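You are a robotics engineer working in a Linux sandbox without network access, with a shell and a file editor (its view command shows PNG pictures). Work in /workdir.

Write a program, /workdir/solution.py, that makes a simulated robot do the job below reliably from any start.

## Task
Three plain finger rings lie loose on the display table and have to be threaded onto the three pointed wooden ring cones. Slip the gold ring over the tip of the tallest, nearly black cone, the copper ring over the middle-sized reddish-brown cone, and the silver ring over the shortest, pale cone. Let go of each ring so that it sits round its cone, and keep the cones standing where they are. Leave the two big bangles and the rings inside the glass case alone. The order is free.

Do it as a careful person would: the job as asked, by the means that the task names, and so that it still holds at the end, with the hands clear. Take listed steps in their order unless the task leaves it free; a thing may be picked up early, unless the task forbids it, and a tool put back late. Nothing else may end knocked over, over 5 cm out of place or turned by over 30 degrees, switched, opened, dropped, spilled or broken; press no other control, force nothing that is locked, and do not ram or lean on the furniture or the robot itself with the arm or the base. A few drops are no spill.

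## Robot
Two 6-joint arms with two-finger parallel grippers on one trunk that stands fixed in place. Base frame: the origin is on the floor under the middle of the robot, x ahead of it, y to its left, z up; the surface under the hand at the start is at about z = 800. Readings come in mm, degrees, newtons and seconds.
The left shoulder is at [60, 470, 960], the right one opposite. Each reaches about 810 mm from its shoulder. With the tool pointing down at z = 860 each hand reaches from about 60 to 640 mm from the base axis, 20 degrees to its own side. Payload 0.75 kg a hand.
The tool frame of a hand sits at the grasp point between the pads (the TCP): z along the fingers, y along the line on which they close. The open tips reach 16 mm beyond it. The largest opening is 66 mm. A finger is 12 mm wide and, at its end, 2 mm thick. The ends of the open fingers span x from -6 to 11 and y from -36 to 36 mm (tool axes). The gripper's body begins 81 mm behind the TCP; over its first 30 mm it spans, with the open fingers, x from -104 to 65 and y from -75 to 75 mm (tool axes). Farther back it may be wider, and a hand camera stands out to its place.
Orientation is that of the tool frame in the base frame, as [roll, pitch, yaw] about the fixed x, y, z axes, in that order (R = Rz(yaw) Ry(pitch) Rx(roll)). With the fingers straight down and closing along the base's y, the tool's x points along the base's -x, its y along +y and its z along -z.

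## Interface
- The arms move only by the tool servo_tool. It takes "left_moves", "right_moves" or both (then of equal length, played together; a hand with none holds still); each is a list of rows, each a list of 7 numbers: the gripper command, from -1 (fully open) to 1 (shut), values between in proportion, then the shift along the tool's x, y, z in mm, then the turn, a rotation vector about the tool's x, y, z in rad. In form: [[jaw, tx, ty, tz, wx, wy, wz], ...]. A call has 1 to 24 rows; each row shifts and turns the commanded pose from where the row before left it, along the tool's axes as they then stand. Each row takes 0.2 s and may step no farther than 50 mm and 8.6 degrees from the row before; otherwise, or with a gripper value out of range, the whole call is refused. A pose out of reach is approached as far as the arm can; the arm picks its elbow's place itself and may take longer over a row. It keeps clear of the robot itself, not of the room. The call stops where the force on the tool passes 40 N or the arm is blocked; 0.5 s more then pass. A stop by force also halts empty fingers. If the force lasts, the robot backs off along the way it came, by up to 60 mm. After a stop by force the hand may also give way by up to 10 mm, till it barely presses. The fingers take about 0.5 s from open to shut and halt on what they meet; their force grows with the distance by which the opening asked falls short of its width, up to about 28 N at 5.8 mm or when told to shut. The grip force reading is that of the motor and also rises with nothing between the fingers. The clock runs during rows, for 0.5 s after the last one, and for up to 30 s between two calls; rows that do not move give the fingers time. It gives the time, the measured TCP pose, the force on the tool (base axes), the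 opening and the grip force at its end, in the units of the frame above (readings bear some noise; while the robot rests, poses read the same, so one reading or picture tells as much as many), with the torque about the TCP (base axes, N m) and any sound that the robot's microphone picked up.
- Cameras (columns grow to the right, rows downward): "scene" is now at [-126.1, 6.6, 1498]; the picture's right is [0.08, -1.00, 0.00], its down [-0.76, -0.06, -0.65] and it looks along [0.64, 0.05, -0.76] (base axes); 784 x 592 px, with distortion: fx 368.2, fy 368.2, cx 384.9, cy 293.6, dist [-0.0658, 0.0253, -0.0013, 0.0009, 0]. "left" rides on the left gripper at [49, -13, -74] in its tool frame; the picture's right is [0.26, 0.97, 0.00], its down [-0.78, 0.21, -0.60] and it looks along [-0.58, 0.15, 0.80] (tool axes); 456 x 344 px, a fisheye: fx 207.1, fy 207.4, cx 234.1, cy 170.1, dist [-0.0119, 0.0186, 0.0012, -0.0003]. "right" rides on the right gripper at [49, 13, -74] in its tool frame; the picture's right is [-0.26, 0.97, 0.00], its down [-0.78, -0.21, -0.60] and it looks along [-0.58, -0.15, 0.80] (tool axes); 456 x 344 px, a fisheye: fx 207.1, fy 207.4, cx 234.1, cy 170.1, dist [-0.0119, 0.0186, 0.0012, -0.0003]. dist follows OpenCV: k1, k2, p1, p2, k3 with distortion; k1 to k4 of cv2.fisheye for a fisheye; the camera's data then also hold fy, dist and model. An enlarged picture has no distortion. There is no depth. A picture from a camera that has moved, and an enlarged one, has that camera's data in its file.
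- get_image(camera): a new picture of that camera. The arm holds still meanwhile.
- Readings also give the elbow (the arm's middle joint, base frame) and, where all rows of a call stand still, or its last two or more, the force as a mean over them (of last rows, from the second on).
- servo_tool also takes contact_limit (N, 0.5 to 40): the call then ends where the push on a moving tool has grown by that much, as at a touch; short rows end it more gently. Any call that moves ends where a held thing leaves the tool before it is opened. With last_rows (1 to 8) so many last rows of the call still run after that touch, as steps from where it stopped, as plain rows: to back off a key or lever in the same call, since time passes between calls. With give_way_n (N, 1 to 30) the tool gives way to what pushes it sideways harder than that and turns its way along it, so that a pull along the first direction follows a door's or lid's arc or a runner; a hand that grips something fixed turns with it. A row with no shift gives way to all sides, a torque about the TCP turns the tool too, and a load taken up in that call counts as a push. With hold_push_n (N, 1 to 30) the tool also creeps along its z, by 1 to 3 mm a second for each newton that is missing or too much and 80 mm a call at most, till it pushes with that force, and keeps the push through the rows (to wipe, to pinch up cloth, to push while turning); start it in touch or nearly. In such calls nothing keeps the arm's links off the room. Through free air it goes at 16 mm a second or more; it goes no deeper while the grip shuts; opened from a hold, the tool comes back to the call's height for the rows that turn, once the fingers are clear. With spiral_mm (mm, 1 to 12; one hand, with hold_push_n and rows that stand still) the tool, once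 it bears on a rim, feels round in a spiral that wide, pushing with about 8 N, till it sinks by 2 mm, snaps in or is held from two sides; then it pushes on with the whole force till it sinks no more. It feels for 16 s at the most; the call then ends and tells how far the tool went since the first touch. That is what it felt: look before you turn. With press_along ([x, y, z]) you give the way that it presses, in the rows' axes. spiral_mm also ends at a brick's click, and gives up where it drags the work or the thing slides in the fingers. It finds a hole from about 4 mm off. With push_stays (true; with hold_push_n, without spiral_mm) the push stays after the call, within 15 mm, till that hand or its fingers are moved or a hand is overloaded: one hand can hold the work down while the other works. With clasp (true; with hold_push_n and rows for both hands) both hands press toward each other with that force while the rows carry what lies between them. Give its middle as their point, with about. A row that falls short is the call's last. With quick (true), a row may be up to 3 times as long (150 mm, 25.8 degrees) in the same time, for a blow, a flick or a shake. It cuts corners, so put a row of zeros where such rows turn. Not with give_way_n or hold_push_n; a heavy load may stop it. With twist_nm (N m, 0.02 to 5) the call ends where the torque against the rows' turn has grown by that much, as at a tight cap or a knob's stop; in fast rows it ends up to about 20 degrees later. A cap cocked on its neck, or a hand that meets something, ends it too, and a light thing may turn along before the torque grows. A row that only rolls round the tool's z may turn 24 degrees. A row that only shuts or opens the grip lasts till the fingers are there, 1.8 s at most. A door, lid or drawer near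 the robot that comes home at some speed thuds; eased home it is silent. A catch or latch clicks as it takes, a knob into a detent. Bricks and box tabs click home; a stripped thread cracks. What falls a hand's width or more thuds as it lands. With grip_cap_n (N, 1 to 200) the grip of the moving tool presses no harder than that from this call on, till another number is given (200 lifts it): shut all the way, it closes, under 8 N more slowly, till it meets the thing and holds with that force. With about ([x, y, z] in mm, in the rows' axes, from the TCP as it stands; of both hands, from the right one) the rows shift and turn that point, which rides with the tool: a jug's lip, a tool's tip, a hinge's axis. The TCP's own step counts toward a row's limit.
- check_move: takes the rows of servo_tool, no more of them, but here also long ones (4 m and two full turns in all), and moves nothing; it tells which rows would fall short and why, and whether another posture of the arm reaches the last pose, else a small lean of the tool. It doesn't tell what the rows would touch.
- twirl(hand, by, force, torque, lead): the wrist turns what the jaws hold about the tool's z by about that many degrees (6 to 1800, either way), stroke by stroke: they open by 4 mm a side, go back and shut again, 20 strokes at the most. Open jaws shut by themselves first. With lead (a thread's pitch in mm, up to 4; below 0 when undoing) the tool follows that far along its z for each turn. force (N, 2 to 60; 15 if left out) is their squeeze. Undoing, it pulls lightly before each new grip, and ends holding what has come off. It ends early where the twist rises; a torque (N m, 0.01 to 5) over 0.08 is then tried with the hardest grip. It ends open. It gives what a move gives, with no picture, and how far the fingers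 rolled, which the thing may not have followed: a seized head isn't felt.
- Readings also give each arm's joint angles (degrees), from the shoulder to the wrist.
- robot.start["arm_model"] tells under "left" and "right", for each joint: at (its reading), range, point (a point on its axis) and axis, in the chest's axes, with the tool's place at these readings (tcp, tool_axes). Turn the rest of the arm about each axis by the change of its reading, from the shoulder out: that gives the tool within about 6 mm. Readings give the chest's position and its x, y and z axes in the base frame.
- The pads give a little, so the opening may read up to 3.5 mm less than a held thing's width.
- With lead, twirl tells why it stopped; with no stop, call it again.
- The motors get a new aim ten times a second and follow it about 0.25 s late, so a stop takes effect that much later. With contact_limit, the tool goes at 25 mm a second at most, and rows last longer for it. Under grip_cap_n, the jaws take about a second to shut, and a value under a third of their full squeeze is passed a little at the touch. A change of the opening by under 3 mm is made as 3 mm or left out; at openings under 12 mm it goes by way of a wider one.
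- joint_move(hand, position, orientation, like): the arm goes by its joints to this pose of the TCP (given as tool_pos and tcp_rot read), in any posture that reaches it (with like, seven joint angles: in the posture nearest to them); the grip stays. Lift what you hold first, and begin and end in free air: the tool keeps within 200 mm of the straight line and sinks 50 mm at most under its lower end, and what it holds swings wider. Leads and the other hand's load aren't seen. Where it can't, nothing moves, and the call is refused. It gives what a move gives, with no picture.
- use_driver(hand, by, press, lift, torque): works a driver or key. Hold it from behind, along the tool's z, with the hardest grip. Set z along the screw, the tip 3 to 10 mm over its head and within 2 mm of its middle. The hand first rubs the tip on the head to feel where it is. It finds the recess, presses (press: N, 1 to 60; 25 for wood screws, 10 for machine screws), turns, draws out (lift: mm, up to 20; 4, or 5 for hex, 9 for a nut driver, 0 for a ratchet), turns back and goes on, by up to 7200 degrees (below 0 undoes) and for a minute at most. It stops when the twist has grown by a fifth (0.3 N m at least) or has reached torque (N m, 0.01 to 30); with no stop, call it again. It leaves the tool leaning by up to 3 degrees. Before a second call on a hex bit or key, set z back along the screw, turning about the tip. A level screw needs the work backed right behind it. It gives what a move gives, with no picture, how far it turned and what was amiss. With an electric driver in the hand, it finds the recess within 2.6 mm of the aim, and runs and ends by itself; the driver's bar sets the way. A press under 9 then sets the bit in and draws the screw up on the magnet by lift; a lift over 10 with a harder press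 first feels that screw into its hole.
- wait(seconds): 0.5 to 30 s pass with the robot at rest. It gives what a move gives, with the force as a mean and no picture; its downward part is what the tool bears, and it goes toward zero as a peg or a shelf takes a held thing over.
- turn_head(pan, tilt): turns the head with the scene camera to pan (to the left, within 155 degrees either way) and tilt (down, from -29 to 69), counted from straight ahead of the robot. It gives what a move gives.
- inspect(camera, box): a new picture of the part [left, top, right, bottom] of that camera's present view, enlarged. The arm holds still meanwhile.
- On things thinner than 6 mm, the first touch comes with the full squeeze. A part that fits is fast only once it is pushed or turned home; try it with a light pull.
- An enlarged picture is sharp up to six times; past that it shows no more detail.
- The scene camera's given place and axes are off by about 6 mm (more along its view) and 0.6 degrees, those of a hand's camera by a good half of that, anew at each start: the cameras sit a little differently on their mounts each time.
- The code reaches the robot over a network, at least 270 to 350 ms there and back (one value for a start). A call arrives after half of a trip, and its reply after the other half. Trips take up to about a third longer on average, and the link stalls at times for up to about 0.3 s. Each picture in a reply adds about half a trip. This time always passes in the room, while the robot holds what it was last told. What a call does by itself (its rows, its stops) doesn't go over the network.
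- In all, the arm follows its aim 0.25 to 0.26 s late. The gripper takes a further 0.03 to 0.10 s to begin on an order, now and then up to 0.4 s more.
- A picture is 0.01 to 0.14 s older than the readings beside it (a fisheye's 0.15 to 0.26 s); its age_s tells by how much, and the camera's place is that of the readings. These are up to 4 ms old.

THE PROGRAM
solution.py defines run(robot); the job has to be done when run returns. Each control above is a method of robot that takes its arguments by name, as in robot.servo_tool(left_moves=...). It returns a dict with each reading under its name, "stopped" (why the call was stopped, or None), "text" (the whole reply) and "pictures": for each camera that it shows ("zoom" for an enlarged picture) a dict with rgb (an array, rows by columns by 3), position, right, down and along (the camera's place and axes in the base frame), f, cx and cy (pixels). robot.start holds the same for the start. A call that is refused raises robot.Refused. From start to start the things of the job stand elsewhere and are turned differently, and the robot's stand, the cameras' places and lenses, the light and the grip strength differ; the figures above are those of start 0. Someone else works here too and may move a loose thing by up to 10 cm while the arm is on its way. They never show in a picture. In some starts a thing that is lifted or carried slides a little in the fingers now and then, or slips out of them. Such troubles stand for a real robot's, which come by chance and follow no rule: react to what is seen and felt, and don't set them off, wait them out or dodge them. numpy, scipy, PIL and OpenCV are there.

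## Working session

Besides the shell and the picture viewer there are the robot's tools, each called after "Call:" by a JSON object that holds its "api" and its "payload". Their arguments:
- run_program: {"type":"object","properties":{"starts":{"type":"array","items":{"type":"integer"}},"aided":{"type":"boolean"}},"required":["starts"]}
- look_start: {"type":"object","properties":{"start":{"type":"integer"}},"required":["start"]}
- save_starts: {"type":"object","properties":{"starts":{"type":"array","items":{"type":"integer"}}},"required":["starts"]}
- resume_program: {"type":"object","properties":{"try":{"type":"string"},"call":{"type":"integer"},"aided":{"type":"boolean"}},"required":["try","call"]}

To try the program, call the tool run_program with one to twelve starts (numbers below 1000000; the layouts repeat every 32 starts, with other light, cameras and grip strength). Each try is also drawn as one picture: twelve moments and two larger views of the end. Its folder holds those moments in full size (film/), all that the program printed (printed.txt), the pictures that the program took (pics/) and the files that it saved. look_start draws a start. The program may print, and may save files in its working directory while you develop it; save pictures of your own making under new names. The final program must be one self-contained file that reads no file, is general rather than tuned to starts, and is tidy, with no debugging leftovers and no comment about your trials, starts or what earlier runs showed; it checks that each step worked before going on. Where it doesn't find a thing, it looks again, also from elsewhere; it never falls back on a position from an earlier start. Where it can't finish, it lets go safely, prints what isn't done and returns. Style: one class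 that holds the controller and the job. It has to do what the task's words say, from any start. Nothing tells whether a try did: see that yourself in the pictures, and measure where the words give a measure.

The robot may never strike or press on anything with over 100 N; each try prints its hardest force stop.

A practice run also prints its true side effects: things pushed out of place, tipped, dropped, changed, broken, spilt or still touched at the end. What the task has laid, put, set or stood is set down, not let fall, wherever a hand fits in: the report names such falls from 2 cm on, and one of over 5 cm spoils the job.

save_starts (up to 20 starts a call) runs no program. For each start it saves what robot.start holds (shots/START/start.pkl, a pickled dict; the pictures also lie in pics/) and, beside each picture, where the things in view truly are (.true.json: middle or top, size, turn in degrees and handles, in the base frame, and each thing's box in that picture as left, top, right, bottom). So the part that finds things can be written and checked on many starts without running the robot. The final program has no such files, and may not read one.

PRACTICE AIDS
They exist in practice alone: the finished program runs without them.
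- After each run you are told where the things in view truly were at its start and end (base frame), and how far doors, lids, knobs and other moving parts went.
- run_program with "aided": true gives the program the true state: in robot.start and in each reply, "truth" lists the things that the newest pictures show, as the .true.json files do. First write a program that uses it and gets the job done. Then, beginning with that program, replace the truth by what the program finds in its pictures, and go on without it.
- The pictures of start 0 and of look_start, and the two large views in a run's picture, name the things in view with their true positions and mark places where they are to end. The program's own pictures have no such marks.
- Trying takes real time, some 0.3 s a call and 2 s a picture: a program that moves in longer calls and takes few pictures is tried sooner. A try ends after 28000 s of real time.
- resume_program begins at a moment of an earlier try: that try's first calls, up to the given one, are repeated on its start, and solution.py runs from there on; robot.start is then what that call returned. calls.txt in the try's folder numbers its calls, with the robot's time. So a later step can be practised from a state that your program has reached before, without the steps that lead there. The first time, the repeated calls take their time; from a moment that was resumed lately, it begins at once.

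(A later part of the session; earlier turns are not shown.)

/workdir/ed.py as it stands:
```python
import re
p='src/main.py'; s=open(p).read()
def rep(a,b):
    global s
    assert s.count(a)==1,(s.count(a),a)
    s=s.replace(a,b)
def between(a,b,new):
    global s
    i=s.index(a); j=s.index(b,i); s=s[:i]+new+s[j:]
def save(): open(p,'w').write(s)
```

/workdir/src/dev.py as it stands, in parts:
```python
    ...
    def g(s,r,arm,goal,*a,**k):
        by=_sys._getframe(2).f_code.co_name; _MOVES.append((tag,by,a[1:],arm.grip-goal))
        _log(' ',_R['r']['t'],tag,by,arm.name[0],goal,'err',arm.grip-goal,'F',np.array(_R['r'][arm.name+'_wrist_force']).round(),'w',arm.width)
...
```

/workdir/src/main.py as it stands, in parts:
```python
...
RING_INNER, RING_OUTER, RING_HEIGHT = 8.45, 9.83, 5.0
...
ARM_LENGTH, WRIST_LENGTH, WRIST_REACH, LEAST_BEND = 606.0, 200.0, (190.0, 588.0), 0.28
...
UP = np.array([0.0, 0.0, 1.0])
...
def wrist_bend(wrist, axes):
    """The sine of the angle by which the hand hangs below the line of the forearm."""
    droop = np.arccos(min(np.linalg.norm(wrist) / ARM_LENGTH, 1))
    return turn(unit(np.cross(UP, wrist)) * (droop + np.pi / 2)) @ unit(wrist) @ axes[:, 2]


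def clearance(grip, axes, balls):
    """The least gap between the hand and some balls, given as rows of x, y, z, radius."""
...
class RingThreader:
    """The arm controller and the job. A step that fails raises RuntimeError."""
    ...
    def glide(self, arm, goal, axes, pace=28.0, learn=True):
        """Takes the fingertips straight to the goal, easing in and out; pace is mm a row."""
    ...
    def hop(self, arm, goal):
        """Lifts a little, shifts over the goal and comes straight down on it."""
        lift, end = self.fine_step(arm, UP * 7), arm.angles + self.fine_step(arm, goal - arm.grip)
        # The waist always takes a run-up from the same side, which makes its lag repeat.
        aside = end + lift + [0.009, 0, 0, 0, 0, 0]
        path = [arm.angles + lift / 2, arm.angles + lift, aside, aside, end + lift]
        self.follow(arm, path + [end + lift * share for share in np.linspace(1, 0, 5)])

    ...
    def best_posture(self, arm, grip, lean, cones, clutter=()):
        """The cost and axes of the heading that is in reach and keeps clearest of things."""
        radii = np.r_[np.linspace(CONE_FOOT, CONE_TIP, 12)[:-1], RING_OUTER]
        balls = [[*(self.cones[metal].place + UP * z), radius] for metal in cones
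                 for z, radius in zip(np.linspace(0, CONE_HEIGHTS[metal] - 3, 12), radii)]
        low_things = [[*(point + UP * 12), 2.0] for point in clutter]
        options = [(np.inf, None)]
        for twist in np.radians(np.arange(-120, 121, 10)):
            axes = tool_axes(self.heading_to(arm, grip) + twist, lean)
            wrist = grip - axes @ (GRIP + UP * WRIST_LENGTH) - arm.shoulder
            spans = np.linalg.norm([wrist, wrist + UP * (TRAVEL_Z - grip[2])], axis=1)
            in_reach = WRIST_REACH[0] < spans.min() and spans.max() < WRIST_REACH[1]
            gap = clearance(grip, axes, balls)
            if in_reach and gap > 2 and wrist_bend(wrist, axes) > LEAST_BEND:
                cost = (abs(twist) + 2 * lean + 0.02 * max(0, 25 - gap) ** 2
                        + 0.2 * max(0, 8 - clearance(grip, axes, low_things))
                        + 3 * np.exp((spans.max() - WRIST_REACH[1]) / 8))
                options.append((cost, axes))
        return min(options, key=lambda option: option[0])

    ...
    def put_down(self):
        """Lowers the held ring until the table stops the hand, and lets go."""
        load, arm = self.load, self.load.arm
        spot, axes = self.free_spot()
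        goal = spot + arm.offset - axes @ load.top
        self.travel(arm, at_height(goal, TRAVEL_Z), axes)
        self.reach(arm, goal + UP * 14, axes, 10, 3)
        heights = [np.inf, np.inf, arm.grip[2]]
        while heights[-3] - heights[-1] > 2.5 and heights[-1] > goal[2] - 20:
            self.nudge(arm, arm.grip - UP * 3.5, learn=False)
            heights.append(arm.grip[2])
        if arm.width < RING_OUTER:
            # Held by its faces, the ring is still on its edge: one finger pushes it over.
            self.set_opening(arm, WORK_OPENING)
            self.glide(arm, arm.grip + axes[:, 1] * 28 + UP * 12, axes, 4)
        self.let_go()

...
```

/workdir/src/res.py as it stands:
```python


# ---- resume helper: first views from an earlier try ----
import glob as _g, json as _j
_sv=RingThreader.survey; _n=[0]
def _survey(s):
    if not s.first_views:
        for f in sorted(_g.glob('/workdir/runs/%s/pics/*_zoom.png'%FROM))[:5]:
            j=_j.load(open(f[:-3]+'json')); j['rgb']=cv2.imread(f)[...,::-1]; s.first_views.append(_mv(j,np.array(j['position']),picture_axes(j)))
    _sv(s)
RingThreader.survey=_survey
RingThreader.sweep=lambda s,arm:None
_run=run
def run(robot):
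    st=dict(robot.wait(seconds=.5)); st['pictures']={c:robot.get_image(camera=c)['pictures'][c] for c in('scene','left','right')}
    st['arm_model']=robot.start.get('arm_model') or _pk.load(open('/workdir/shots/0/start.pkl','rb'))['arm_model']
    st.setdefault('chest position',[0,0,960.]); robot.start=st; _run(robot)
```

Call:
{"api": "resume_program", "payload": {"try": "023_start114", "call": 137}}

```text
start 114: the program ran to its end; ended at 1042 s after 300 calls; force stops 0; side effects: wide ring tipped; wide ring tipped; picture: runs/031_start114/film.png
truly, at the start (base frame, mm): plain ring middle [302.0, 81.0, 802.0], turned -109.0 degrees; ring cone middle [450.0, 151.0, 842.0], turned 147.0 degrees; plain ring middle [482.0, -26.0, 802.0], turned 23.0 degrees; ring cone middle [412.0, 87.0, 835.0], turned 140.0 degrees; plain ring middle [323.0, -87.0, 802.0], turned -126.0 degrees; ring cone middle [403.0, -87.0, 825.0], turned -79.0 degrees; jewellery tray middle [522.0, -160.0, 808.0], turned -90.0 degrees; silver bangle middle [574.0, 250.0, 806.0], turned -90.0 degrees; copper bangle middle [574.0, 150.0, 806.0], turned -90.0 degrees; ring box lid middle [579.0, 370.0, 829.0], turned -96.0 degrees; ring box middle [579.0, 370.0, 816.0], turned -96.0 degrees; ring box lid middle [579.0, 460.0, 829.0], turned -82.0 degrees; sponge middle [520.0, -400.0, 816.0]; ring box middle [579.0, 460.0, 816.0], turned -82.0 degrees; round palm bag middle [714.0, 31.0, 819.0], turned -90.0 degrees; basket lid middle [750.0, -170.0, 863.0], turned -90.0 degrees
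truly, at the end (base frame, mm): plain ring middle [450.0, 151.0, 887.0], turned -108.0 degrees; ring cone middle [450.0, 151.0, 842.0], turned 148.0 degrees; plain ring middle [413.0, 87.0, 872.0], turned -48.0 degrees; ring cone middle [412.0, 87.0, 835.0], turned 141.0 degrees; plain ring middle [402.0, -87.0, 852.0], turned -167.0 degrees; ring cone middle [403.0, -87.0, 825.0], turned -79.0 degrees; sponge middle [520.0, -400.0, 816.0]; earring card middle [520.0, -530.0, 803.0], turned -96.0 degrees; ring box lid middle [579.0, 460.0, 829.0], turned -82.0 degrees; ring box lid middle [579.0, 370.0, 829.0], turned -96.0 degrees; ring box middle [579.0, 460.0, 816.0], turned -82.0 degrees; card wallet middle [520.0, -660.0, 804.0], turned -83.0 degrees; ring box middle [579.0, 370.0, 816.0], turned -96.0 degrees; silver bangle middle [574.0, 250.0, 806.0], turned -90.0 degrees
Trouble: the right arm fell short.
Done: the silver ring is on its cone.
Done: the copper ring is on its cone.
Done: the gold ring is on its cone.
```

```bash
cd /workdir && cp src/main_v3.py solution.py; for r in 030_start115 031_start114; do echo $r; grep "SURVEY\|PLAN\|opening\|PRINT\|STANDING" runs/$r/log.txt | sed 's/ C[scg] \[.*//' | cut -c1-130; done
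```

```text
030_start115
SURVEY ['gold', 'silver'] Rc [414. -50.] 0.28
PLAN copper right lean 5 twist 110 clutter 72 
   STANDING 12 [427.  -40.  809.8] 0.20
   STANDING 13 [428.  -41.  809.8] 0.32
   STANDING 14 [428.  -42.  809.8] 0.34
  opening 0 20.3 12.6 [429.2 -40.1 803.7]
  opening 36.0 35.4 0.1 [365.2  42.5 804.1]
SURVEY ['gold', 'silver'] Rc [340.7  47.1] 0.91
PLAN copper left lean 20 twist 0 clutter 0 
  opening 0 19.4 15.8 [358.5  45.1 805.5]
  opening 36.0 35.7 0.0 [386.7 -42.1 874.7]
SURVEY ['copper', 'gold', 'silver']
PRINT Done: the silver ring is on its cone.
PRINT Done: the copper ring is on its cone.
PRINT Done: the gold ring is on its cone.
031_start114
SURVEY [] Rc [442.9  62. ] 0.88 Rg [543.7 118. ] 0.84
PLAN copper right lean 40 twist 40 clutter 1 RELAY
  opening 0 19.9 12.3 [440.4  56.1 808.4]
  opening 36.0 35.3 0.1 [348.9  -8.7 808.8]
SURVEY [] Rc [336.9   3.1] 0.85 Rg [543.6 117.9] 0.83
PLAN gold left lean 40 twist -70 clutter 121 RELAY
  opening 0 19.9 12.6 [538.4 103.  799.1]
  opening 36.0 35.6 0.1 [405.6 -17.5 808.6]
SURVEY [] Rg [419.5   9.8] 0.90 Rc [336.8   3.1] 0.88
PLAN copper left lean 5 twist 0 clutter 0 
  opening 0 19.9 12.2 [337.  -14.4 803.3]
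  opening 36.0 36.1 0.0 [412.3  79.1 869.8]
SURVEY ['copper'] Rg [419.5   9.8] 0.89
PLAN gold left lean 20 twist 50 clutter 0 
  opening 0 19.3 15.8 [415.7 -11.  807.3]
  opening 36.0 35.6 0.0 [448.9 142.8 890.8]
SURVEY ['copper', 'gold'] Rs [436. -94.] 0.43
PLAN silver right lean 0 twist -70 clutter 131 
   STANDING 78 [ 438.6 -106.6  811.5] 0.25
   STANDING 79 [ 437.6 -104.6  811.5] 0.28
   STANDING 80 [ 436.6 -103.6  811.5] 0.33
  opening 0 4.2 17.4 [ 436.2 -107.   805.3]
  opening 36.0 36.1 0.1 [358.7  -9.  814.6]
  opening 36.0 36.1 0.0 [337.    5.2 826.8]
SURVEY ['copper', 'gold'] Rs [354.   0.] 0.35
PLAN silver right lean 5 twist 0 clutter 0 
   STANDING 92 [355.6 -18.6 811.5] 0.15
   STANDING 93 [355.6 -15.6 811.5] 0.16
   STANDING 94 [354.6 -14.6 811.5] 0.17
  opening 0 4.2 17.2 [363.3 -17.3 806.3]
PRINT Trouble: the right arm fell short.
SURVEY ['copper', 'gold']
  opening 36.0 35.8 0.0 [340.5  -1.5 807.2]
  opening 36.0 36.1 0.0 [320.7  17.4 821. ]
SURVEY ['copper', 'gold'] Rs [324.6  14.3] 0.86
PLAN silver right lean 5 twist -0 clutter 0 
  opening 0 19.3 12.9 [330.2  -2.6 806.6]
  opening 36.0 35.6 0.2 [403.4 -92.  853.7]
SURVEY ['copper', 'gold', 'silver']
PRINT Done: the silver ring is on its cone.
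PRINT Done: the copper ring is on its cone.
PRINT Done: the gold ring is on its cone.
```

```bash
cd /workdir; ls runs | tail -4; grep -v "   fit \|ring_tint\|ring-grip" runs/031_start114/log.txt | grep -A42 "opening 0 4.2 17.4" | sed 's/ C[scg] \[.*//' | cut -c1-230; grep -v "   fit \|ring_tint\|ring-grip" runs/031_start114/log.txt | grep -B5 -A3 "fell short" | cut -c1-260
```

```text
028_start115
029_start100
030_start115
031_start114
  opening 0 4.2 17.4 [ 436.2 -107.   805.3]
  747.1 glide reach r [ 436.2 -107.   925. ] err [-0.7 -0.5  0.5] F [ 1.  0. -8.] w 4.2
  754.0 glide travel r [351.2  -8.7 925. ] err [-0.2  0.5  0.6] F [10. 15. -2.] w 4.2
  759.2 glide reach r [351.2  -8.7 818.5] err [ 1.3 -1.3 -1.4] F [2. 4. 6.] w 4.2
  761.0 nudge put_down r [352.5 -10.  813.5] err [2.6 0.9 2.7] F [5. 9. 1.] w 4.2
  762.9 nudge put_down r [355.1  -9.1 812.8] err [2.8 0.4 2. ] F [6. 7. 1.] w 4.2
  opening 36.0 36.1 0.1 [358.7  -9.  814.6]
  769.4 glide put_down r [334.9   5.7 826.6] err [ 2.1 -0.4  0.1] F [-0. -2. -9.] w 36.1
  opening 36.0 36.1 0.0 [337.    5.2 826.8]
  776.0 glide reach r [337.    5.2 925. ] err [-1.3  0.2 -0.7] F [  1.  -0. -10.] w 36.1
LETGO
  784.5 glide travel r [ 299.9 -469.9 1030.2] err [-0.7  5.5  4.7] F [-10.   1.  -8.] w 36.1
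SURVEY ['copper', 'gold'] Rs [354.   0.] 0.35
PLAN silver right lean 5 twist 0 clutter 0 
  807.8 glide travel r [354.6  -9.6 925. ] err [-0.6 -1.9 -9.8] F [-15. -23.  -5.] w 36.1
   STANDING 92 [355.6 -18.6 811.5] 0.15
  811.8 glide reach r [355.6 -18.6 871.5] err [-1.2  2.4  1.2] F [15. 23. -0.] w 36.1
   STANDING 93 [355.6 -15.6 811.5] 0.16
  815.6 glide reach r [355.6 -15.6 833.5] err [ 0.3 -2.6 -4.1] F [-1. -1.  4.] w 36.1
  817.5 nudge reach r [355.6 -15.6 833.5] err [1.8 0.4 1.3] F [-3. -7. -4.] w 36.1
   STANDING 94 [354.6 -14.6 811.5] 0.17
  821.9 glide reach r [354.6 -14.6 811.5] err [ 0.2 -2.1 -2. ] F [-0. -1.  4.] w 36.1
  823.8 nudge reach r [354.6 -14.6 811.5] err [ 0.6 -1.1  0.6] F [ -6. -10.  -4.] w 36.1
  826.8 glide pick r [354.6 -14.6 804.2] err [2.  1.2 2.4] F [5. 6. 9.] w 36.1
  opening 0 4.2 17.2 [363.3 -17.3 806.3]
  835.8 glide reach r [363.3 -17.3 925. ] err [-0.5  0.1  1.5] F [ 0. -0. -9.] w 4.2
  839.0 glide travel r [291.4 -43.9 925. ] err [-1.   2.1  4.8] F [ 8. 16. -0.] w 4.2
  844.2 glide reach r [291.4 -43.9 818.4] err [ 3.1 -3.2 -4.2] F [-2. -3.  3.] w 4.2
  846.7 glide reach r [291.4 -43.9 818.4] err [ 2.2 -1.   0. ] F [  2.  -0. -10.] w 4.2
  848.7 nudge put_down r [293.6 -44.8 815. ] err [ 0.4 -0.5  0.9] F [ 3.  9. -1.] w 4.2
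  850.5 nudge put_down r [294.  -45.3 812.4] err [ 0.6 -0.5  0.2] F [ 3. 10. -1.] w 4.2
  852.4 nudge put_down r [294.6 -45.8 809.1] err [1.1 0.3 0.8] F [ 3.  9. -1.] w 4.2
  854.4 nudge put_down r [295.7 -45.5 806.4] err [ 1.4 -0.6  0.9] F [ 3.  9. -1.] w 4.2
PRINT Trouble: the right arm fell short.
  861.8 glide reach r [299.1 -45.3 925. ] err [ 2.1 -0.1  7.5] F [  1.   0. -10.] w 4.2
  864.2 glide reach r [299.1 -45.3 925. ] err [ 5.8 -2.   1.9] F [ 0. -1.  6.] w 4.2
  866.7 glide reach r [299.1 -45.3 925. ] err [-0.2  0.8 -0.4] F [-0. -4.  3.] w 4.2
  874.5 glide travel r [ 299.9 -469.9 1030.2] err [ 1.7 -3.3 -4.4] F [-10.   3.  -7.] w 4.2
SURVEY ['copper', 'gold']
  895.0 glide travel r [351.3 -13.8 925. ] err [-3.6 -0.5  4.7] F [ -8. -14.  -0.] w 4.2
  900.3 glide reach r [351.3 -13.8 818.4] err [-7.6  6.2  1.9] F [1. 3. 7.] w 4.2
  903.2 glide reach r [351.3 -13.8 818.4] err [-2.2  1.2 -2.3] F [-4. -6.  3.] w 4.2
  905.1 nudge reach r [351.3 -13.8 818.4] err [-1.7  1.2 -0.3] F [-5. -7. -4.] w 4.2
  846.7 glide reach r [291.4 -43.9 818.4] err [ 2.2 -1.   0. ] F [  2.  -0. -10.] w 4.2
  848.7 nudge put_down r [293.6 -44.8 815. ] err [ 0.4 -0.5  0.9] F [ 3.  9. -1.] w 4.2
  850.5 nudge put_down r [294.  -45.3 812.4] err [ 0.6 -0.5  0.2] F [ 3. 10. -1.] w 4.2
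  852.4 nudge put_down r [294.6 -45.8 809.1] err [1.1 0.3 0.8] F [ 3.  9. -1.] w 4.2
  854.4 nudge put_down r [295.7 -45.5 806.4] err [ 1.4 -0.6  0.9] F [ 3.  9. -1.] w 4.2
PRINT Trouble: the right arm fell short.
  861.8 glide reach r [299.1 -45.3 925. ] err [ 2.1 -0.1  7.5] F [  1.   0. -10.] w 4.2
  864.2 glide reach r [299.1 -45.3 925. ] err [ 5.8 -2.   1.9] F [ 0. -1.  6.] w 4.2
  866.7 glide reach r [299.1 -45.3 925. ] err [-0.2  0.8 -0.4] F [-0. -4.  3.] w 4.2
```

```bash
cd /workdir && python - <<'EOF'
from ed import *
between('''        heights = [np.inf, np.inf, arm.grip[2]]''','''        if arm.width < RING_OUTER:''','''        trails = []
        for height in range(9, -22, -3):
            self.glide(arm, goal + UP * height, axes, 3, learn=False)
            trails.append(arm.grip[2] - goal[2] - height)
            if trails[-1] > min(trails) + 4.5:
                break
''')
rep('''            gap = clearance(grip, axes, balls)
            if in_reach and gap > 2 and wrist_bend(wrist, axes) > LEAST_BEND:
                cost = (abs(twist) + 2 * lean + 0.02 * max(0, 25 - gap) ** 2
''','''            gap, bend = clearance(grip, axes, balls), wrist_bend(wrist, axes)
            if in_reach and gap > 2 and bend > LEAST_BEND:
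                cost = (abs(twist) + 2 * lean + 6 * max(0, 0.5 - bend)
                        + 0.02 * max(0, 25 - gap) ** 2
''')
save()
EOF
python t10.py; cp src/main.py src/main_v4.py; (cat src/main.py src/dev.py src/res.py; echo "FROM='023_start114'") > solution.py
```

```text
Counter({(0, False): 56, (5, False): 11, (15, False): 10, (10, False): 9, (20, False): 6, (30, False): 2, (10, 27): 1, (20, 28): 1})
Counter({(0, False): 207, (20, False): 39, (5, False): 39, (10, False): 30, (15, False): 29, (25, False): 7, (30, False): 3, (5, True): 2, (20, True): 2, (0, True): 1, (35, True): 1, (10, True): 1, ('none', 12, 'gold', (396.0, 65.0), 41): 1, (15, True): 1})
Counter({0: 87, 10: 5, 5: 3, 20: 1})
```

Call:
{"api": "resume_program", "payload": {"try": "023_start114", "call": 137}}

```text
start 114: the program ran to its end; ended at 939 s after 253 calls; force stops 0; side effects: wide ring tipped; wide ring tipped; picture: runs/032_start114/film.png
truly, at the start (base frame, mm): plain ring middle [302.0, 81.0, 802.0], turned -109.0 degrees; ring cone middle [450.0, 151.0, 842.0], turned 147.0 degrees; plain ring middle [482.0, -26.0, 802.0], turned 23.0 degrees; ring cone middle [412.0, 87.0, 835.0], turned 140.0 degrees; plain ring middle [323.0, -87.0, 802.0], turned -126.0 degrees; ring cone middle [403.0, -87.0, 825.0], turned -79.0 degrees; jewellery tray middle [522.0, -160.0, 808.0], turned -90.0 degrees; silver bangle middle [574.0, 250.0, 806.0], turned -90.0 degrees; copper bangle middle [574.0, 150.0, 806.0], turned -90.0 degrees; ring box lid middle [579.0, 370.0, 829.0], turned -96.0 degrees; ring box middle [579.0, 370.0, 816.0], turned -96.0 degrees; ring box lid middle [579.0, 460.0, 829.0], turned -82.0 degrees; sponge middle [520.0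, -400.0, 816.0]; ring box middle [579.0, 460.0, 816.0], turned -82.0 degrees; round palm bag middle [714.0, 31.0, 819.0], turned -90.0 degrees; basket lid middle [750.0, -170.0, 863.0], turned -90.0 degrees
truly, at the end (base frame, mm): plain ring middle [450.0, 150.0, 887.0], turned -108.0 degrees; ring cone middle [450.0, 151.0, 842.0], turned 147.0 degrees; plain ring middle [412.0, 87.0, 872.0], turned -74.0 degrees; ring cone middle [412.0, 87.0, 835.0], turned 140.0 degrees; plain ring middle [402.0, -88.0, 852.0], turned 171.0 degrees; ring cone middle [403.0, -87.0, 825.0], turned -79.0 degrees; sponge middle [520.0, -400.0, 816.0]; earring card middle [520.0, -530.0, 803.0], turned -96.0 degrees; ring box lid middle [579.0, 460.0, 829.0], turned -82.0 degrees; ring box lid middle [579.0, 370.0, 829.0], turned -96.0 degrees; ring box middle [579.0, 460.0, 816.0], turned -82.0 degrees; ring box middle [579.0, 370.0, 816.0], turned -96.0 degrees; card wallet middle [520.0, -660.0, 804.0], turned -83.0 degrees; silver bangle middle [574.0, 250.0, 806.0], turned -90.0 degrees
Done: the silver ring is on its cone.
Done: the copper ring is on its cone.
Done: the gold ring is on its cone.
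```

```bash
cd /workdir && cat src/main.py src/dev.py > solution.py; grep "SURVEY\|PLAN\|opening\|PRINT\|put_down" runs/032_start114/log.txt | sed 's/ C[scg] \[.*//' | cut -c1-110
```

```text
SURVEY [] Rc [443.  62.] 0.88 Rg [543.6 117.9] 0.85
PLAN copper right lean 40 twist 40 clutter 1 RELAY
  opening 0 19.9 13.1 [441.1  54.  808.4]
  411.4 glide put_down r [347.4 -10.5 813. ] err [-0.3 -1.2  0.4] F [ 2. 11. -0.] w 19.9
  413.7 glide put_down r [347.4 -10.5 810. ] err [0.4 3.  4.2] F [ -5. -11.   6.] w 19.9
  416.2 glide put_down r [347.4 -10.5 807. ] err [0.  0.1 1.8] F [-0.  2.  7.] w 19.9
  418.6 glide put_down r [347.4 -10.5 804. ] err [0.9 0.6 4.6] F [ -6. -18.   6.] w 19.9
  421.3 glide put_down r [347.4 -10.5 801. ] err [2.1 3.  7.7] F [ -7. -16.   8.] w 19.9
  opening 36.0 35.8 0.1 [349.   -5.4 808.9]
SURVEY [] Rc [340.5   9.2] 0.89 Rg [543.6 117.9] 0.86
PLAN gold left lean 40 twist -70 clutter 124 RELAY
  opening 0 19.9 12.8 [537.1 102.5 798.9]
  511.7 glide put_down l [403.8 -13.  803.9] err [ 2.7 -1.2  4.7] F [-3.  1.  8.] w 19.9
  514.6 glide put_down l [403.8 -13.  800.9] err [ 4.3 -1.8  7.7] F [ 1. -5.  8.] w 19.9
  517.7 glide put_down l [403.8 -13.  797.9] err [ 5.1 -2.4 10.5] F [ 2. -5. 10.] w 19.9
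  opening 36.0 33.9 0.0 [410.7 -12.5 808.6]
SURVEY [] Rc [340.5   9.1] 0.88 Rg [421.5  10.7] 0.92
PLAN copper left lean 5 twist 0 clutter 0 
  opening 0 19.3 12.6 [335.5 -10.  803.3]
  opening 36.0 35.6 0.0 [412.3  80.1 869.9]
SURVEY ['copper'] Rg [421.5  10.8] 0.93
PLAN gold left lean 20 twist 50 clutter 0 
  opening 0 19.3 13.0 [418.4  -8.9 807.5]
  opening 36.0 35.6 0.1 [450.4 141.1 892.2]
SURVEY ['copper', 'gold'] Rs [436. -94.] 0.44
PLAN silver right lean 0 twist -70 clutter 132 
  opening 0 4.2 17.0 [ 435.6 -107.5  805.2]
  788.6 glide put_down r [351.2  -8.7 813.2] err [ 1.1  0.  -0.3] F [1. 3. 6.] w 4.2
  790.9 glide put_down r [351.2  -8.7 810.2] err [ 1.  -1.4 -0.1] F [2. 2. 7.] w 4.2
  793.0 glide put_down r [351.2  -8.7 807.2] err [ 1.2 -1.4 -0.3] F [ -7. -15.   2.] w 4.2
  795.1 glide put_down r [351.2  -8.7 804.2] err [ 1.2 -1.2  1.2] F [ -6. -12.   7.] w 4.2
  797.4 glide put_down r [351.2  -8.7 801.2] err [1.7 0.1 3.9] F [-5. -8.  8.] w 4.2
  800.1 glide put_down r [351.2  -8.7 798.2] err [3.4 1.4 6.8] F [-1. -0. 10.] w 4.2
  opening 36.0 35.3 0.0 [346.2  -0.4 805. ]
  806.7 glide put_down r [325.3  18.2 817. ] err [ 0.5  0.  -0. ] F [ -7. -16.   1.] w 36.1
  opening 36.0 36.1 0.0 [325.8  18.3 817. ]
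SURVEY ['copper', 'gold'] Rs [327.9  10.3] 0.91
PLAN silver right lean 5 twist 0 clutter 0 
  opening 0 19.9 15.8 [330.4  -4.4 806.6]
  opening 36.0 36.1 0.2 [404.1 -91.6 851.7]
SURVEY ['copper', 'gold', 'silver']
PRINT Done: the silver ring is on its cone.
PRINT Done: the copper ring is on its cone.
PRINT Done: the gold ring is on its cone.
```

```bash
cd /workdir && cat > src/stage2.py <<'EOF'


# ---- staging: shallow grips ----
_st=RingThreader.straddle
def _str(s,arm,place,lean,axes):
    _st(s,arm,place,lean,axes); g=arm.grip+UP*3.0
    for _ in range(4):
        s.hop(arm,g)
        if abs(arm.grip[2]-g[2])<.5: break
RingThreader.straddle=_str
EOF
cat src/main.py src/dev.py src/stage2.py > solution.py
```

```text
(no output)
```

Call:
{"api": "run_program", "payload": {"starts": [116,117]}}

```text
start 116: the program ran to its end; ended at 634 s after 259 calls; force stops 0; side effects: none; picture: runs/033_start116/film.png
truly, at the start (base frame, mm): plain ring middle [293.0, 163.0, 802.0], turned 158.0 degrees; ring cone middle [409.0, 242.0, 842.0], turned -34.0 degrees; plain ring middle [354.0, -20.0, 802.0], turned -12.0 degrees; ring cone middle [342.0, 81.0, 835.0], turned 60.0 degrees; plain ring middle [343.0, -328.0, 802.0], turned -68.0 degrees; ring cone middle [476.0, -139.0, 825.0], turned 80.0 degrees; copper bangle middle [508.0, 100.0, 806.0], turned -90.0 degrees; silver bangle middle [508.0, 200.0, 806.0], turned -90.0 degrees; ring box lid middle [513.0, 320.0, 829.0], turned -96.0 degrees; ring box middle [513.0, 320.0, 816.0], turned -96.0 degrees; jewellery tray middle [572.0, -210.0, 808.0], turned -90.0 degrees; ring box lid middle [513.0, 410.0, 829.0], turned -82.0 degrees; ring box middle [513.0, 410.0, 816.0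], turned -82.0 degrees
truly, at the end (base frame, mm): plain ring middle [408.0, 242.0, 887.0], turned 158.0 degrees; ring cone middle [409.0, 242.0, 842.0], turned -34.0 degrees; plain ring middle [342.0, 80.0, 872.0], turned -30.0 degrees; ring cone middle [342.0, 81.0, 835.0], turned 60.0 degrees; plain ring middle [475.0, -139.0, 852.0], turned -71.0 degrees; ring cone middle [476.0, -139.0, 825.0], turned 80.0 degrees; ring box lid middle [513.0, 410.0, 829.0], turned -82.0 degrees; ring box middle [513.0, 410.0, 816.0], turned -82.0 degrees; ring box lid middle [513.0, 320.0, 829.0], turned -96.0 degrees; ring box middle [513.0, 320.0, 816.0], turned -96.0 degrees; sponge middle [570.0, -450.0, 816.0]; earring card middle [570.0, -580.0, 803.0], turned -96.0 degrees; silver bangle middle [508.0, 200.0, 806.0], turned -90.0 degrees; card wallet middle [570.0, -710.0, 804.0], turned -83.0 degrees; jewellery tray middle [572.0, -210.0, 808.0], turned -90.0 degrees
Trouble: stopped in row 6 (right hand): the held thing left the tool; the commanded pose is now the measured one.
Trouble: stopped in row 20 (left hand): the held thing left the tool; the commanded pose is now the measured one.
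Done: the silver ring is on its cone.
Done: the copper ring is on its cone.
Done: the gold ring is on its cone.

start 117: the program ran to its end; ended at 328 s after 147 calls; force stops 0; side effects: none; picture: runs/033_start117/film.png
truly, at the start (base frame, mm): plain ring middle [275.0, 174.0, 802.0], turned -42.0 degrees; ring cone middle [307.0, 300.0, 842.0], turned -23.0 degrees; plain ring middle [311.0, 33.0, 802.0], turned 96.0 degrees; ring cone middle [272.0, 110.0, 835.0], turned 35.0 degrees; plain ring middle [290.0, -56.0, 802.0], turned 15.0 degrees; ring cone middle [353.0, -172.0, 825.0], turned 83.0 degrees; silver bangle middle [460.0, 300.0, 806.0], turned -90.0 degrees; copper bangle middle [460.0, 200.0, 806.0], turned -90.0 degrees; ring box lid middle [465.0, 420.0, 829.0], turned -96.0 degrees; jewellery tray middle [522.0, -110.0, 808.0], turned -90.0 degrees; ring box middle [465.0, 420.0, 816.0], turned -96.0 degrees; ring box lid middle [465.0, 510.0, 829.0], turned -82.0 degrees; ring box middle [465.0, 510.0, 816.0], turned -82.0 degrees; sponge middle [520.0, -350.0, 816.0]; basket lid middle [750.0, -120.0, 863.0], turned -90.0 degrees; round palm bag middle [714.0, 81.0, 819.0], turned -90.0 degrees
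truly, at the end (base frame, mm): plain ring middle [307.0, 300.0, 887.0], turned 2.0 degrees; ring cone middle [307.0, 300.0, 842.0], turned -23.0 degrees; plain ring middle [272.0, 111.0, 872.0], turned 47.0 degrees; ring cone middle [272.0, 110.0, 835.0], turned 35.0 degrees; plain ring middle [352.0, -172.0, 852.0], turned 1.0 degrees; ring cone middle [353.0, -172.0, 825.0], turned 83.0 degrees; ring box lid middle [465.0, 510.0, 829.0], turned -82.0 degrees; ring box lid middle [465.0, 420.0, 829.0], turned -96.0 degrees; ring box middle [465.0, 510.0, 816.0], turned -82.0 degrees; ring box middle [465.0, 420.0, 816.0], turned -96.0 degrees; earring card middle [520.0, -480.0, 803.0], turned -96.0 degrees; silver bangle middle [460.0, 300.0, 806.0], turned -90.0 degrees; sponge middle [520.0, -350.0, 816.0]; card wallet middle [520.0, -610.0, 804.0], turned -83.0 degrees; copper bangle middle [460.0, 200.0, 806.0], turned -90.0 degrees
Done: the silver ring is on its cone.
Done: the copper ring is on its cone.
Done: the gold ring is on its cone.
```

```bash
cd /workdir && cat src/main.py src/dev.py > solution.py; for r in runs/033*; do grep "PLAN\|CONE\|PRINT\|nudge thread" $r/log.txt | sed 's/CONE.*\] \(\[.*\] [01]\...\) off/\1 off/' | cut -c1-110; done
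```

```text
PLAN silver right lean 0 twist -0 clutter 0 
   [ 0.1 -0.7] 0.62 off [ 4.7  4.5 67.6] held [-1.5 -0.2  0.2] [0.  0.8]
   [-0.1  0. ] 0.77 off [-1.1  0.7 20.4] held [-1.8 -0.2  0.6] [-0.3 -0.6]
   [ 0.1 -0.1] 0.76 off [ 0.2 -0.2 10.1] held [-1.8 -0.1  0.4] [-0.3 -0.1]
   [-0.1 -0. ] 0.86 off [-0.6 -0.   2.6] held [-1.7 -0.1  0.3] [-0.4 -0.1]
  84.6 nudge thread r [ 472.8 -143.1  854.7] err [-0.2  0.   0. ] F [17. 13.  4.] w 19.8
   [-0.1 -0. ] 0.77 off [-0.9 -0.1 -0.3] held [-1.8 -0.2 -1. ] [-0.1  0.1]
PLAN copper right lean 20 twist 0 clutter 0 
PRINT Trouble: stopped in row 6 (right hand): the held thing left the tool; the commanded pose is now the meas
PLAN gold left lean 5 twist 0 clutter 0 
PRINT Trouble: stopped in row 20 (left hand): the held thing left the tool; the commanded pose is now the meas
PLAN copper right lean 20 twist 20 clutter 0 
   [ 0.  -0.1] 0.62 off [ 1.3 -1.1 50.3] held [ 3.  -0.3  0.3] [-0.8 -0.2]
   [ 0.  -0.1] 0.72 off [ 0.9 -0.5 15.5] held [ 3.  -0.2  0.1] [0.1 0. ]
   [-0.2 -0.2] 0.72 off [ 2.2 -0.1  7.2] held [ 3.  -0.2 -0.1] [-0.2 -0.4]
   [0.1 0.1] 0.79 off [-0.2  0.1  5.6] held [ 3.1 -0.2 -0.2] [ 0.2 -0.1]
   [-0.1  0. ] 0.71 off [-0.9  1.1 -0.2] held [ 3.  -0.2 -0.1] [-0.1 -0.3]
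   [-0.1 -0.1] 0.67 off [0.1 0.4 2.2] held [ 3.  -0.2 -0.1] [-0.1 -0.3]
   [0.1 0.4] 0.68 off [ 1.1 -1.7 -0.3] held [ 2.9 -0.2 -0.2] [0.5 0.5]
   [0.2 0.3] 0.67 off [ 0.2 -1.  -0.3] held [ 2.8 -0.1 -1.5] [0.3 0.9]
PLAN gold left lean 0 twist -0 clutter 0 
PLAN gold left lean 10 twist 120 clutter 0 
   [0.2 0.2] 0.91 off [-3.1 -1.3 37.6] held [ 2.4  0.2 -0.4] [-0.1  0.3]
   [0.1 0. ] 0.96 off [ 1.1 -1.4 11.1] held [ 2.2  0.3 -0.2] [-0.2  0.5]
   [-0.  -0.1] 0.88 off [-0.1 -0.9  3.3] held [ 2.2  0.3 -0.1] [-0.7  1.1]
   [ 0.5 -0. ] 0.85 off [-0.8 -0.  -0.3] held [ 2.2  0.3 -0.3] [0.6 0.4]
PRINT Done: the silver ring is on its cone.
PRINT Done: the copper ring is on its cone.
PRINT Done: the gold ring is on its cone.
PLAN silver right lean 0 twist 0 clutter 0 
   [ 0.2 -0.3] 0.61 off [ 0.  -1.8 70.8] held [-0.4 -0.   0. ] [0.2 0.2]
   [-0.4 -0.2] 0.89 off [-0.4  1.7 23.3] held [-0.6 -0.1  0.2] [ 0.  -0.3]
   [-0.  0.] 0.83 off [-0.7  0.7  9.1] held [-0.6 -0.   0.1] [ 0.1 -0.4]
   [-0.1  0.1] 0.85 off [-0.2  0.5  4.4] held [-0.7 -0.1  0.3] [-0.2 -1.2]
  90.4 nudge thread r [ 350.2 -174.3  854.6] err [0.7 0.9 1.5] F [8. 8. 4.] w 20.1
   [-0.1 -0. ] 0.83 off [ 0.3  1.2 -0.3] held [-0.7 -0.2 -0.1] [0.  0.3]
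   [-0.2 -0. ] 0.82 off [-0.3  1.5 -0.3] held [-0.7 -0.2 -0.3] [0.1 0.5]
   [-0.1  0. ] 0.87 off [-0.6 -0.4 -0.2] held [-0.4 -0.1 -1.9] [0.1 0.5]
PLAN copper left lean 0 twist 50 clutter 0 
   [-0.6  0. ] 0.68 off [ 0.1  1.1 50.5] held [1.7 0.2 1.9] [-1.8  0.1]
   [-0.1  0.1] 0.75 off [-0.1  0.  17.3] held [1.9 0.1 1.4] [ 0.3 -0.3]
   [-0. -0.] 0.64 off [ 0.4 -0.2 10.6] held [1.9 0.1 1.3] [ 0.1 -0.2]
   [-0.1  0. ] 0.66 off [ 1.1 -1.1  4.6] held [2.  0.1 1.2] [-0.1  0.7]
  195.9 nudge thread l [272.  105.8 873. ] err [ 0.  -0.5  0.2] F [  6. -12.   3.] w 19.5
   [ 0.1 -0.1] 0.65 off [ 1.1 -1.2 -0.2] held [ 2.   0.1 -0.1] [ 0.  -0.7]
   [ 0.2 -0.1] 0.67 off [ 0.4  0.6 -0.2] held [ 2.1  0.1 -0.8] [ 0.2 -0.8]
PLAN gold left lean 5 twist -20 clutter 0 
   [0.8 0.3] 0.85 off [-2.7 -1.3 35.5] held [2.  0.2 2.1] [-1.1  0. ]
   [ 0. -0.] 0.91 off [-0.7 -1.  10.7] held [2.2 0.2 1.5] [1.  0.3]
   [ 0. -0.] 0.82 off [-0.4 -0.9  3.1] held [2.2 0.2 1.5] [0.4 1.1]
  294.1 nudge thread l [307.2 296.8 888.5] err [ 0.6 -1.1  1.1] F [ 9. -6.  5.] w 19.5
   [ 0.1 -0.1] 0.80 off [-0.2 -1.6  0.3] held [2.2 0.1 0.1] [-0.1 -0.5]
  296.8 nudge thread l [307.8 295.8 887.3] err [ 1.  -1.2  1.5] F [ 7. -5.  5.] w 19.5
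   [ 0.4 -0.5] 0.86 off [-0.1 -1.6  0.1] held [ 2.2  0.2 -0.9] [ 0.1 -0.8]
   [-0.1 -0. ] 0.81 off [ 1.3 -1.2  0.2] held [ 2.3  0.1 -2.1] [-0.1 -0.6]
   [0.  0.1] 0.79 off [-0.3 -0.2  0.2] held [ 2.3  0.1 -3.1] [ 0.  -0.4]
PRINT Done: the silver ring is on its cone.
PRINT Done: the copper ring is on its cone.
PRINT Done: the gold ring is on its cone.
```

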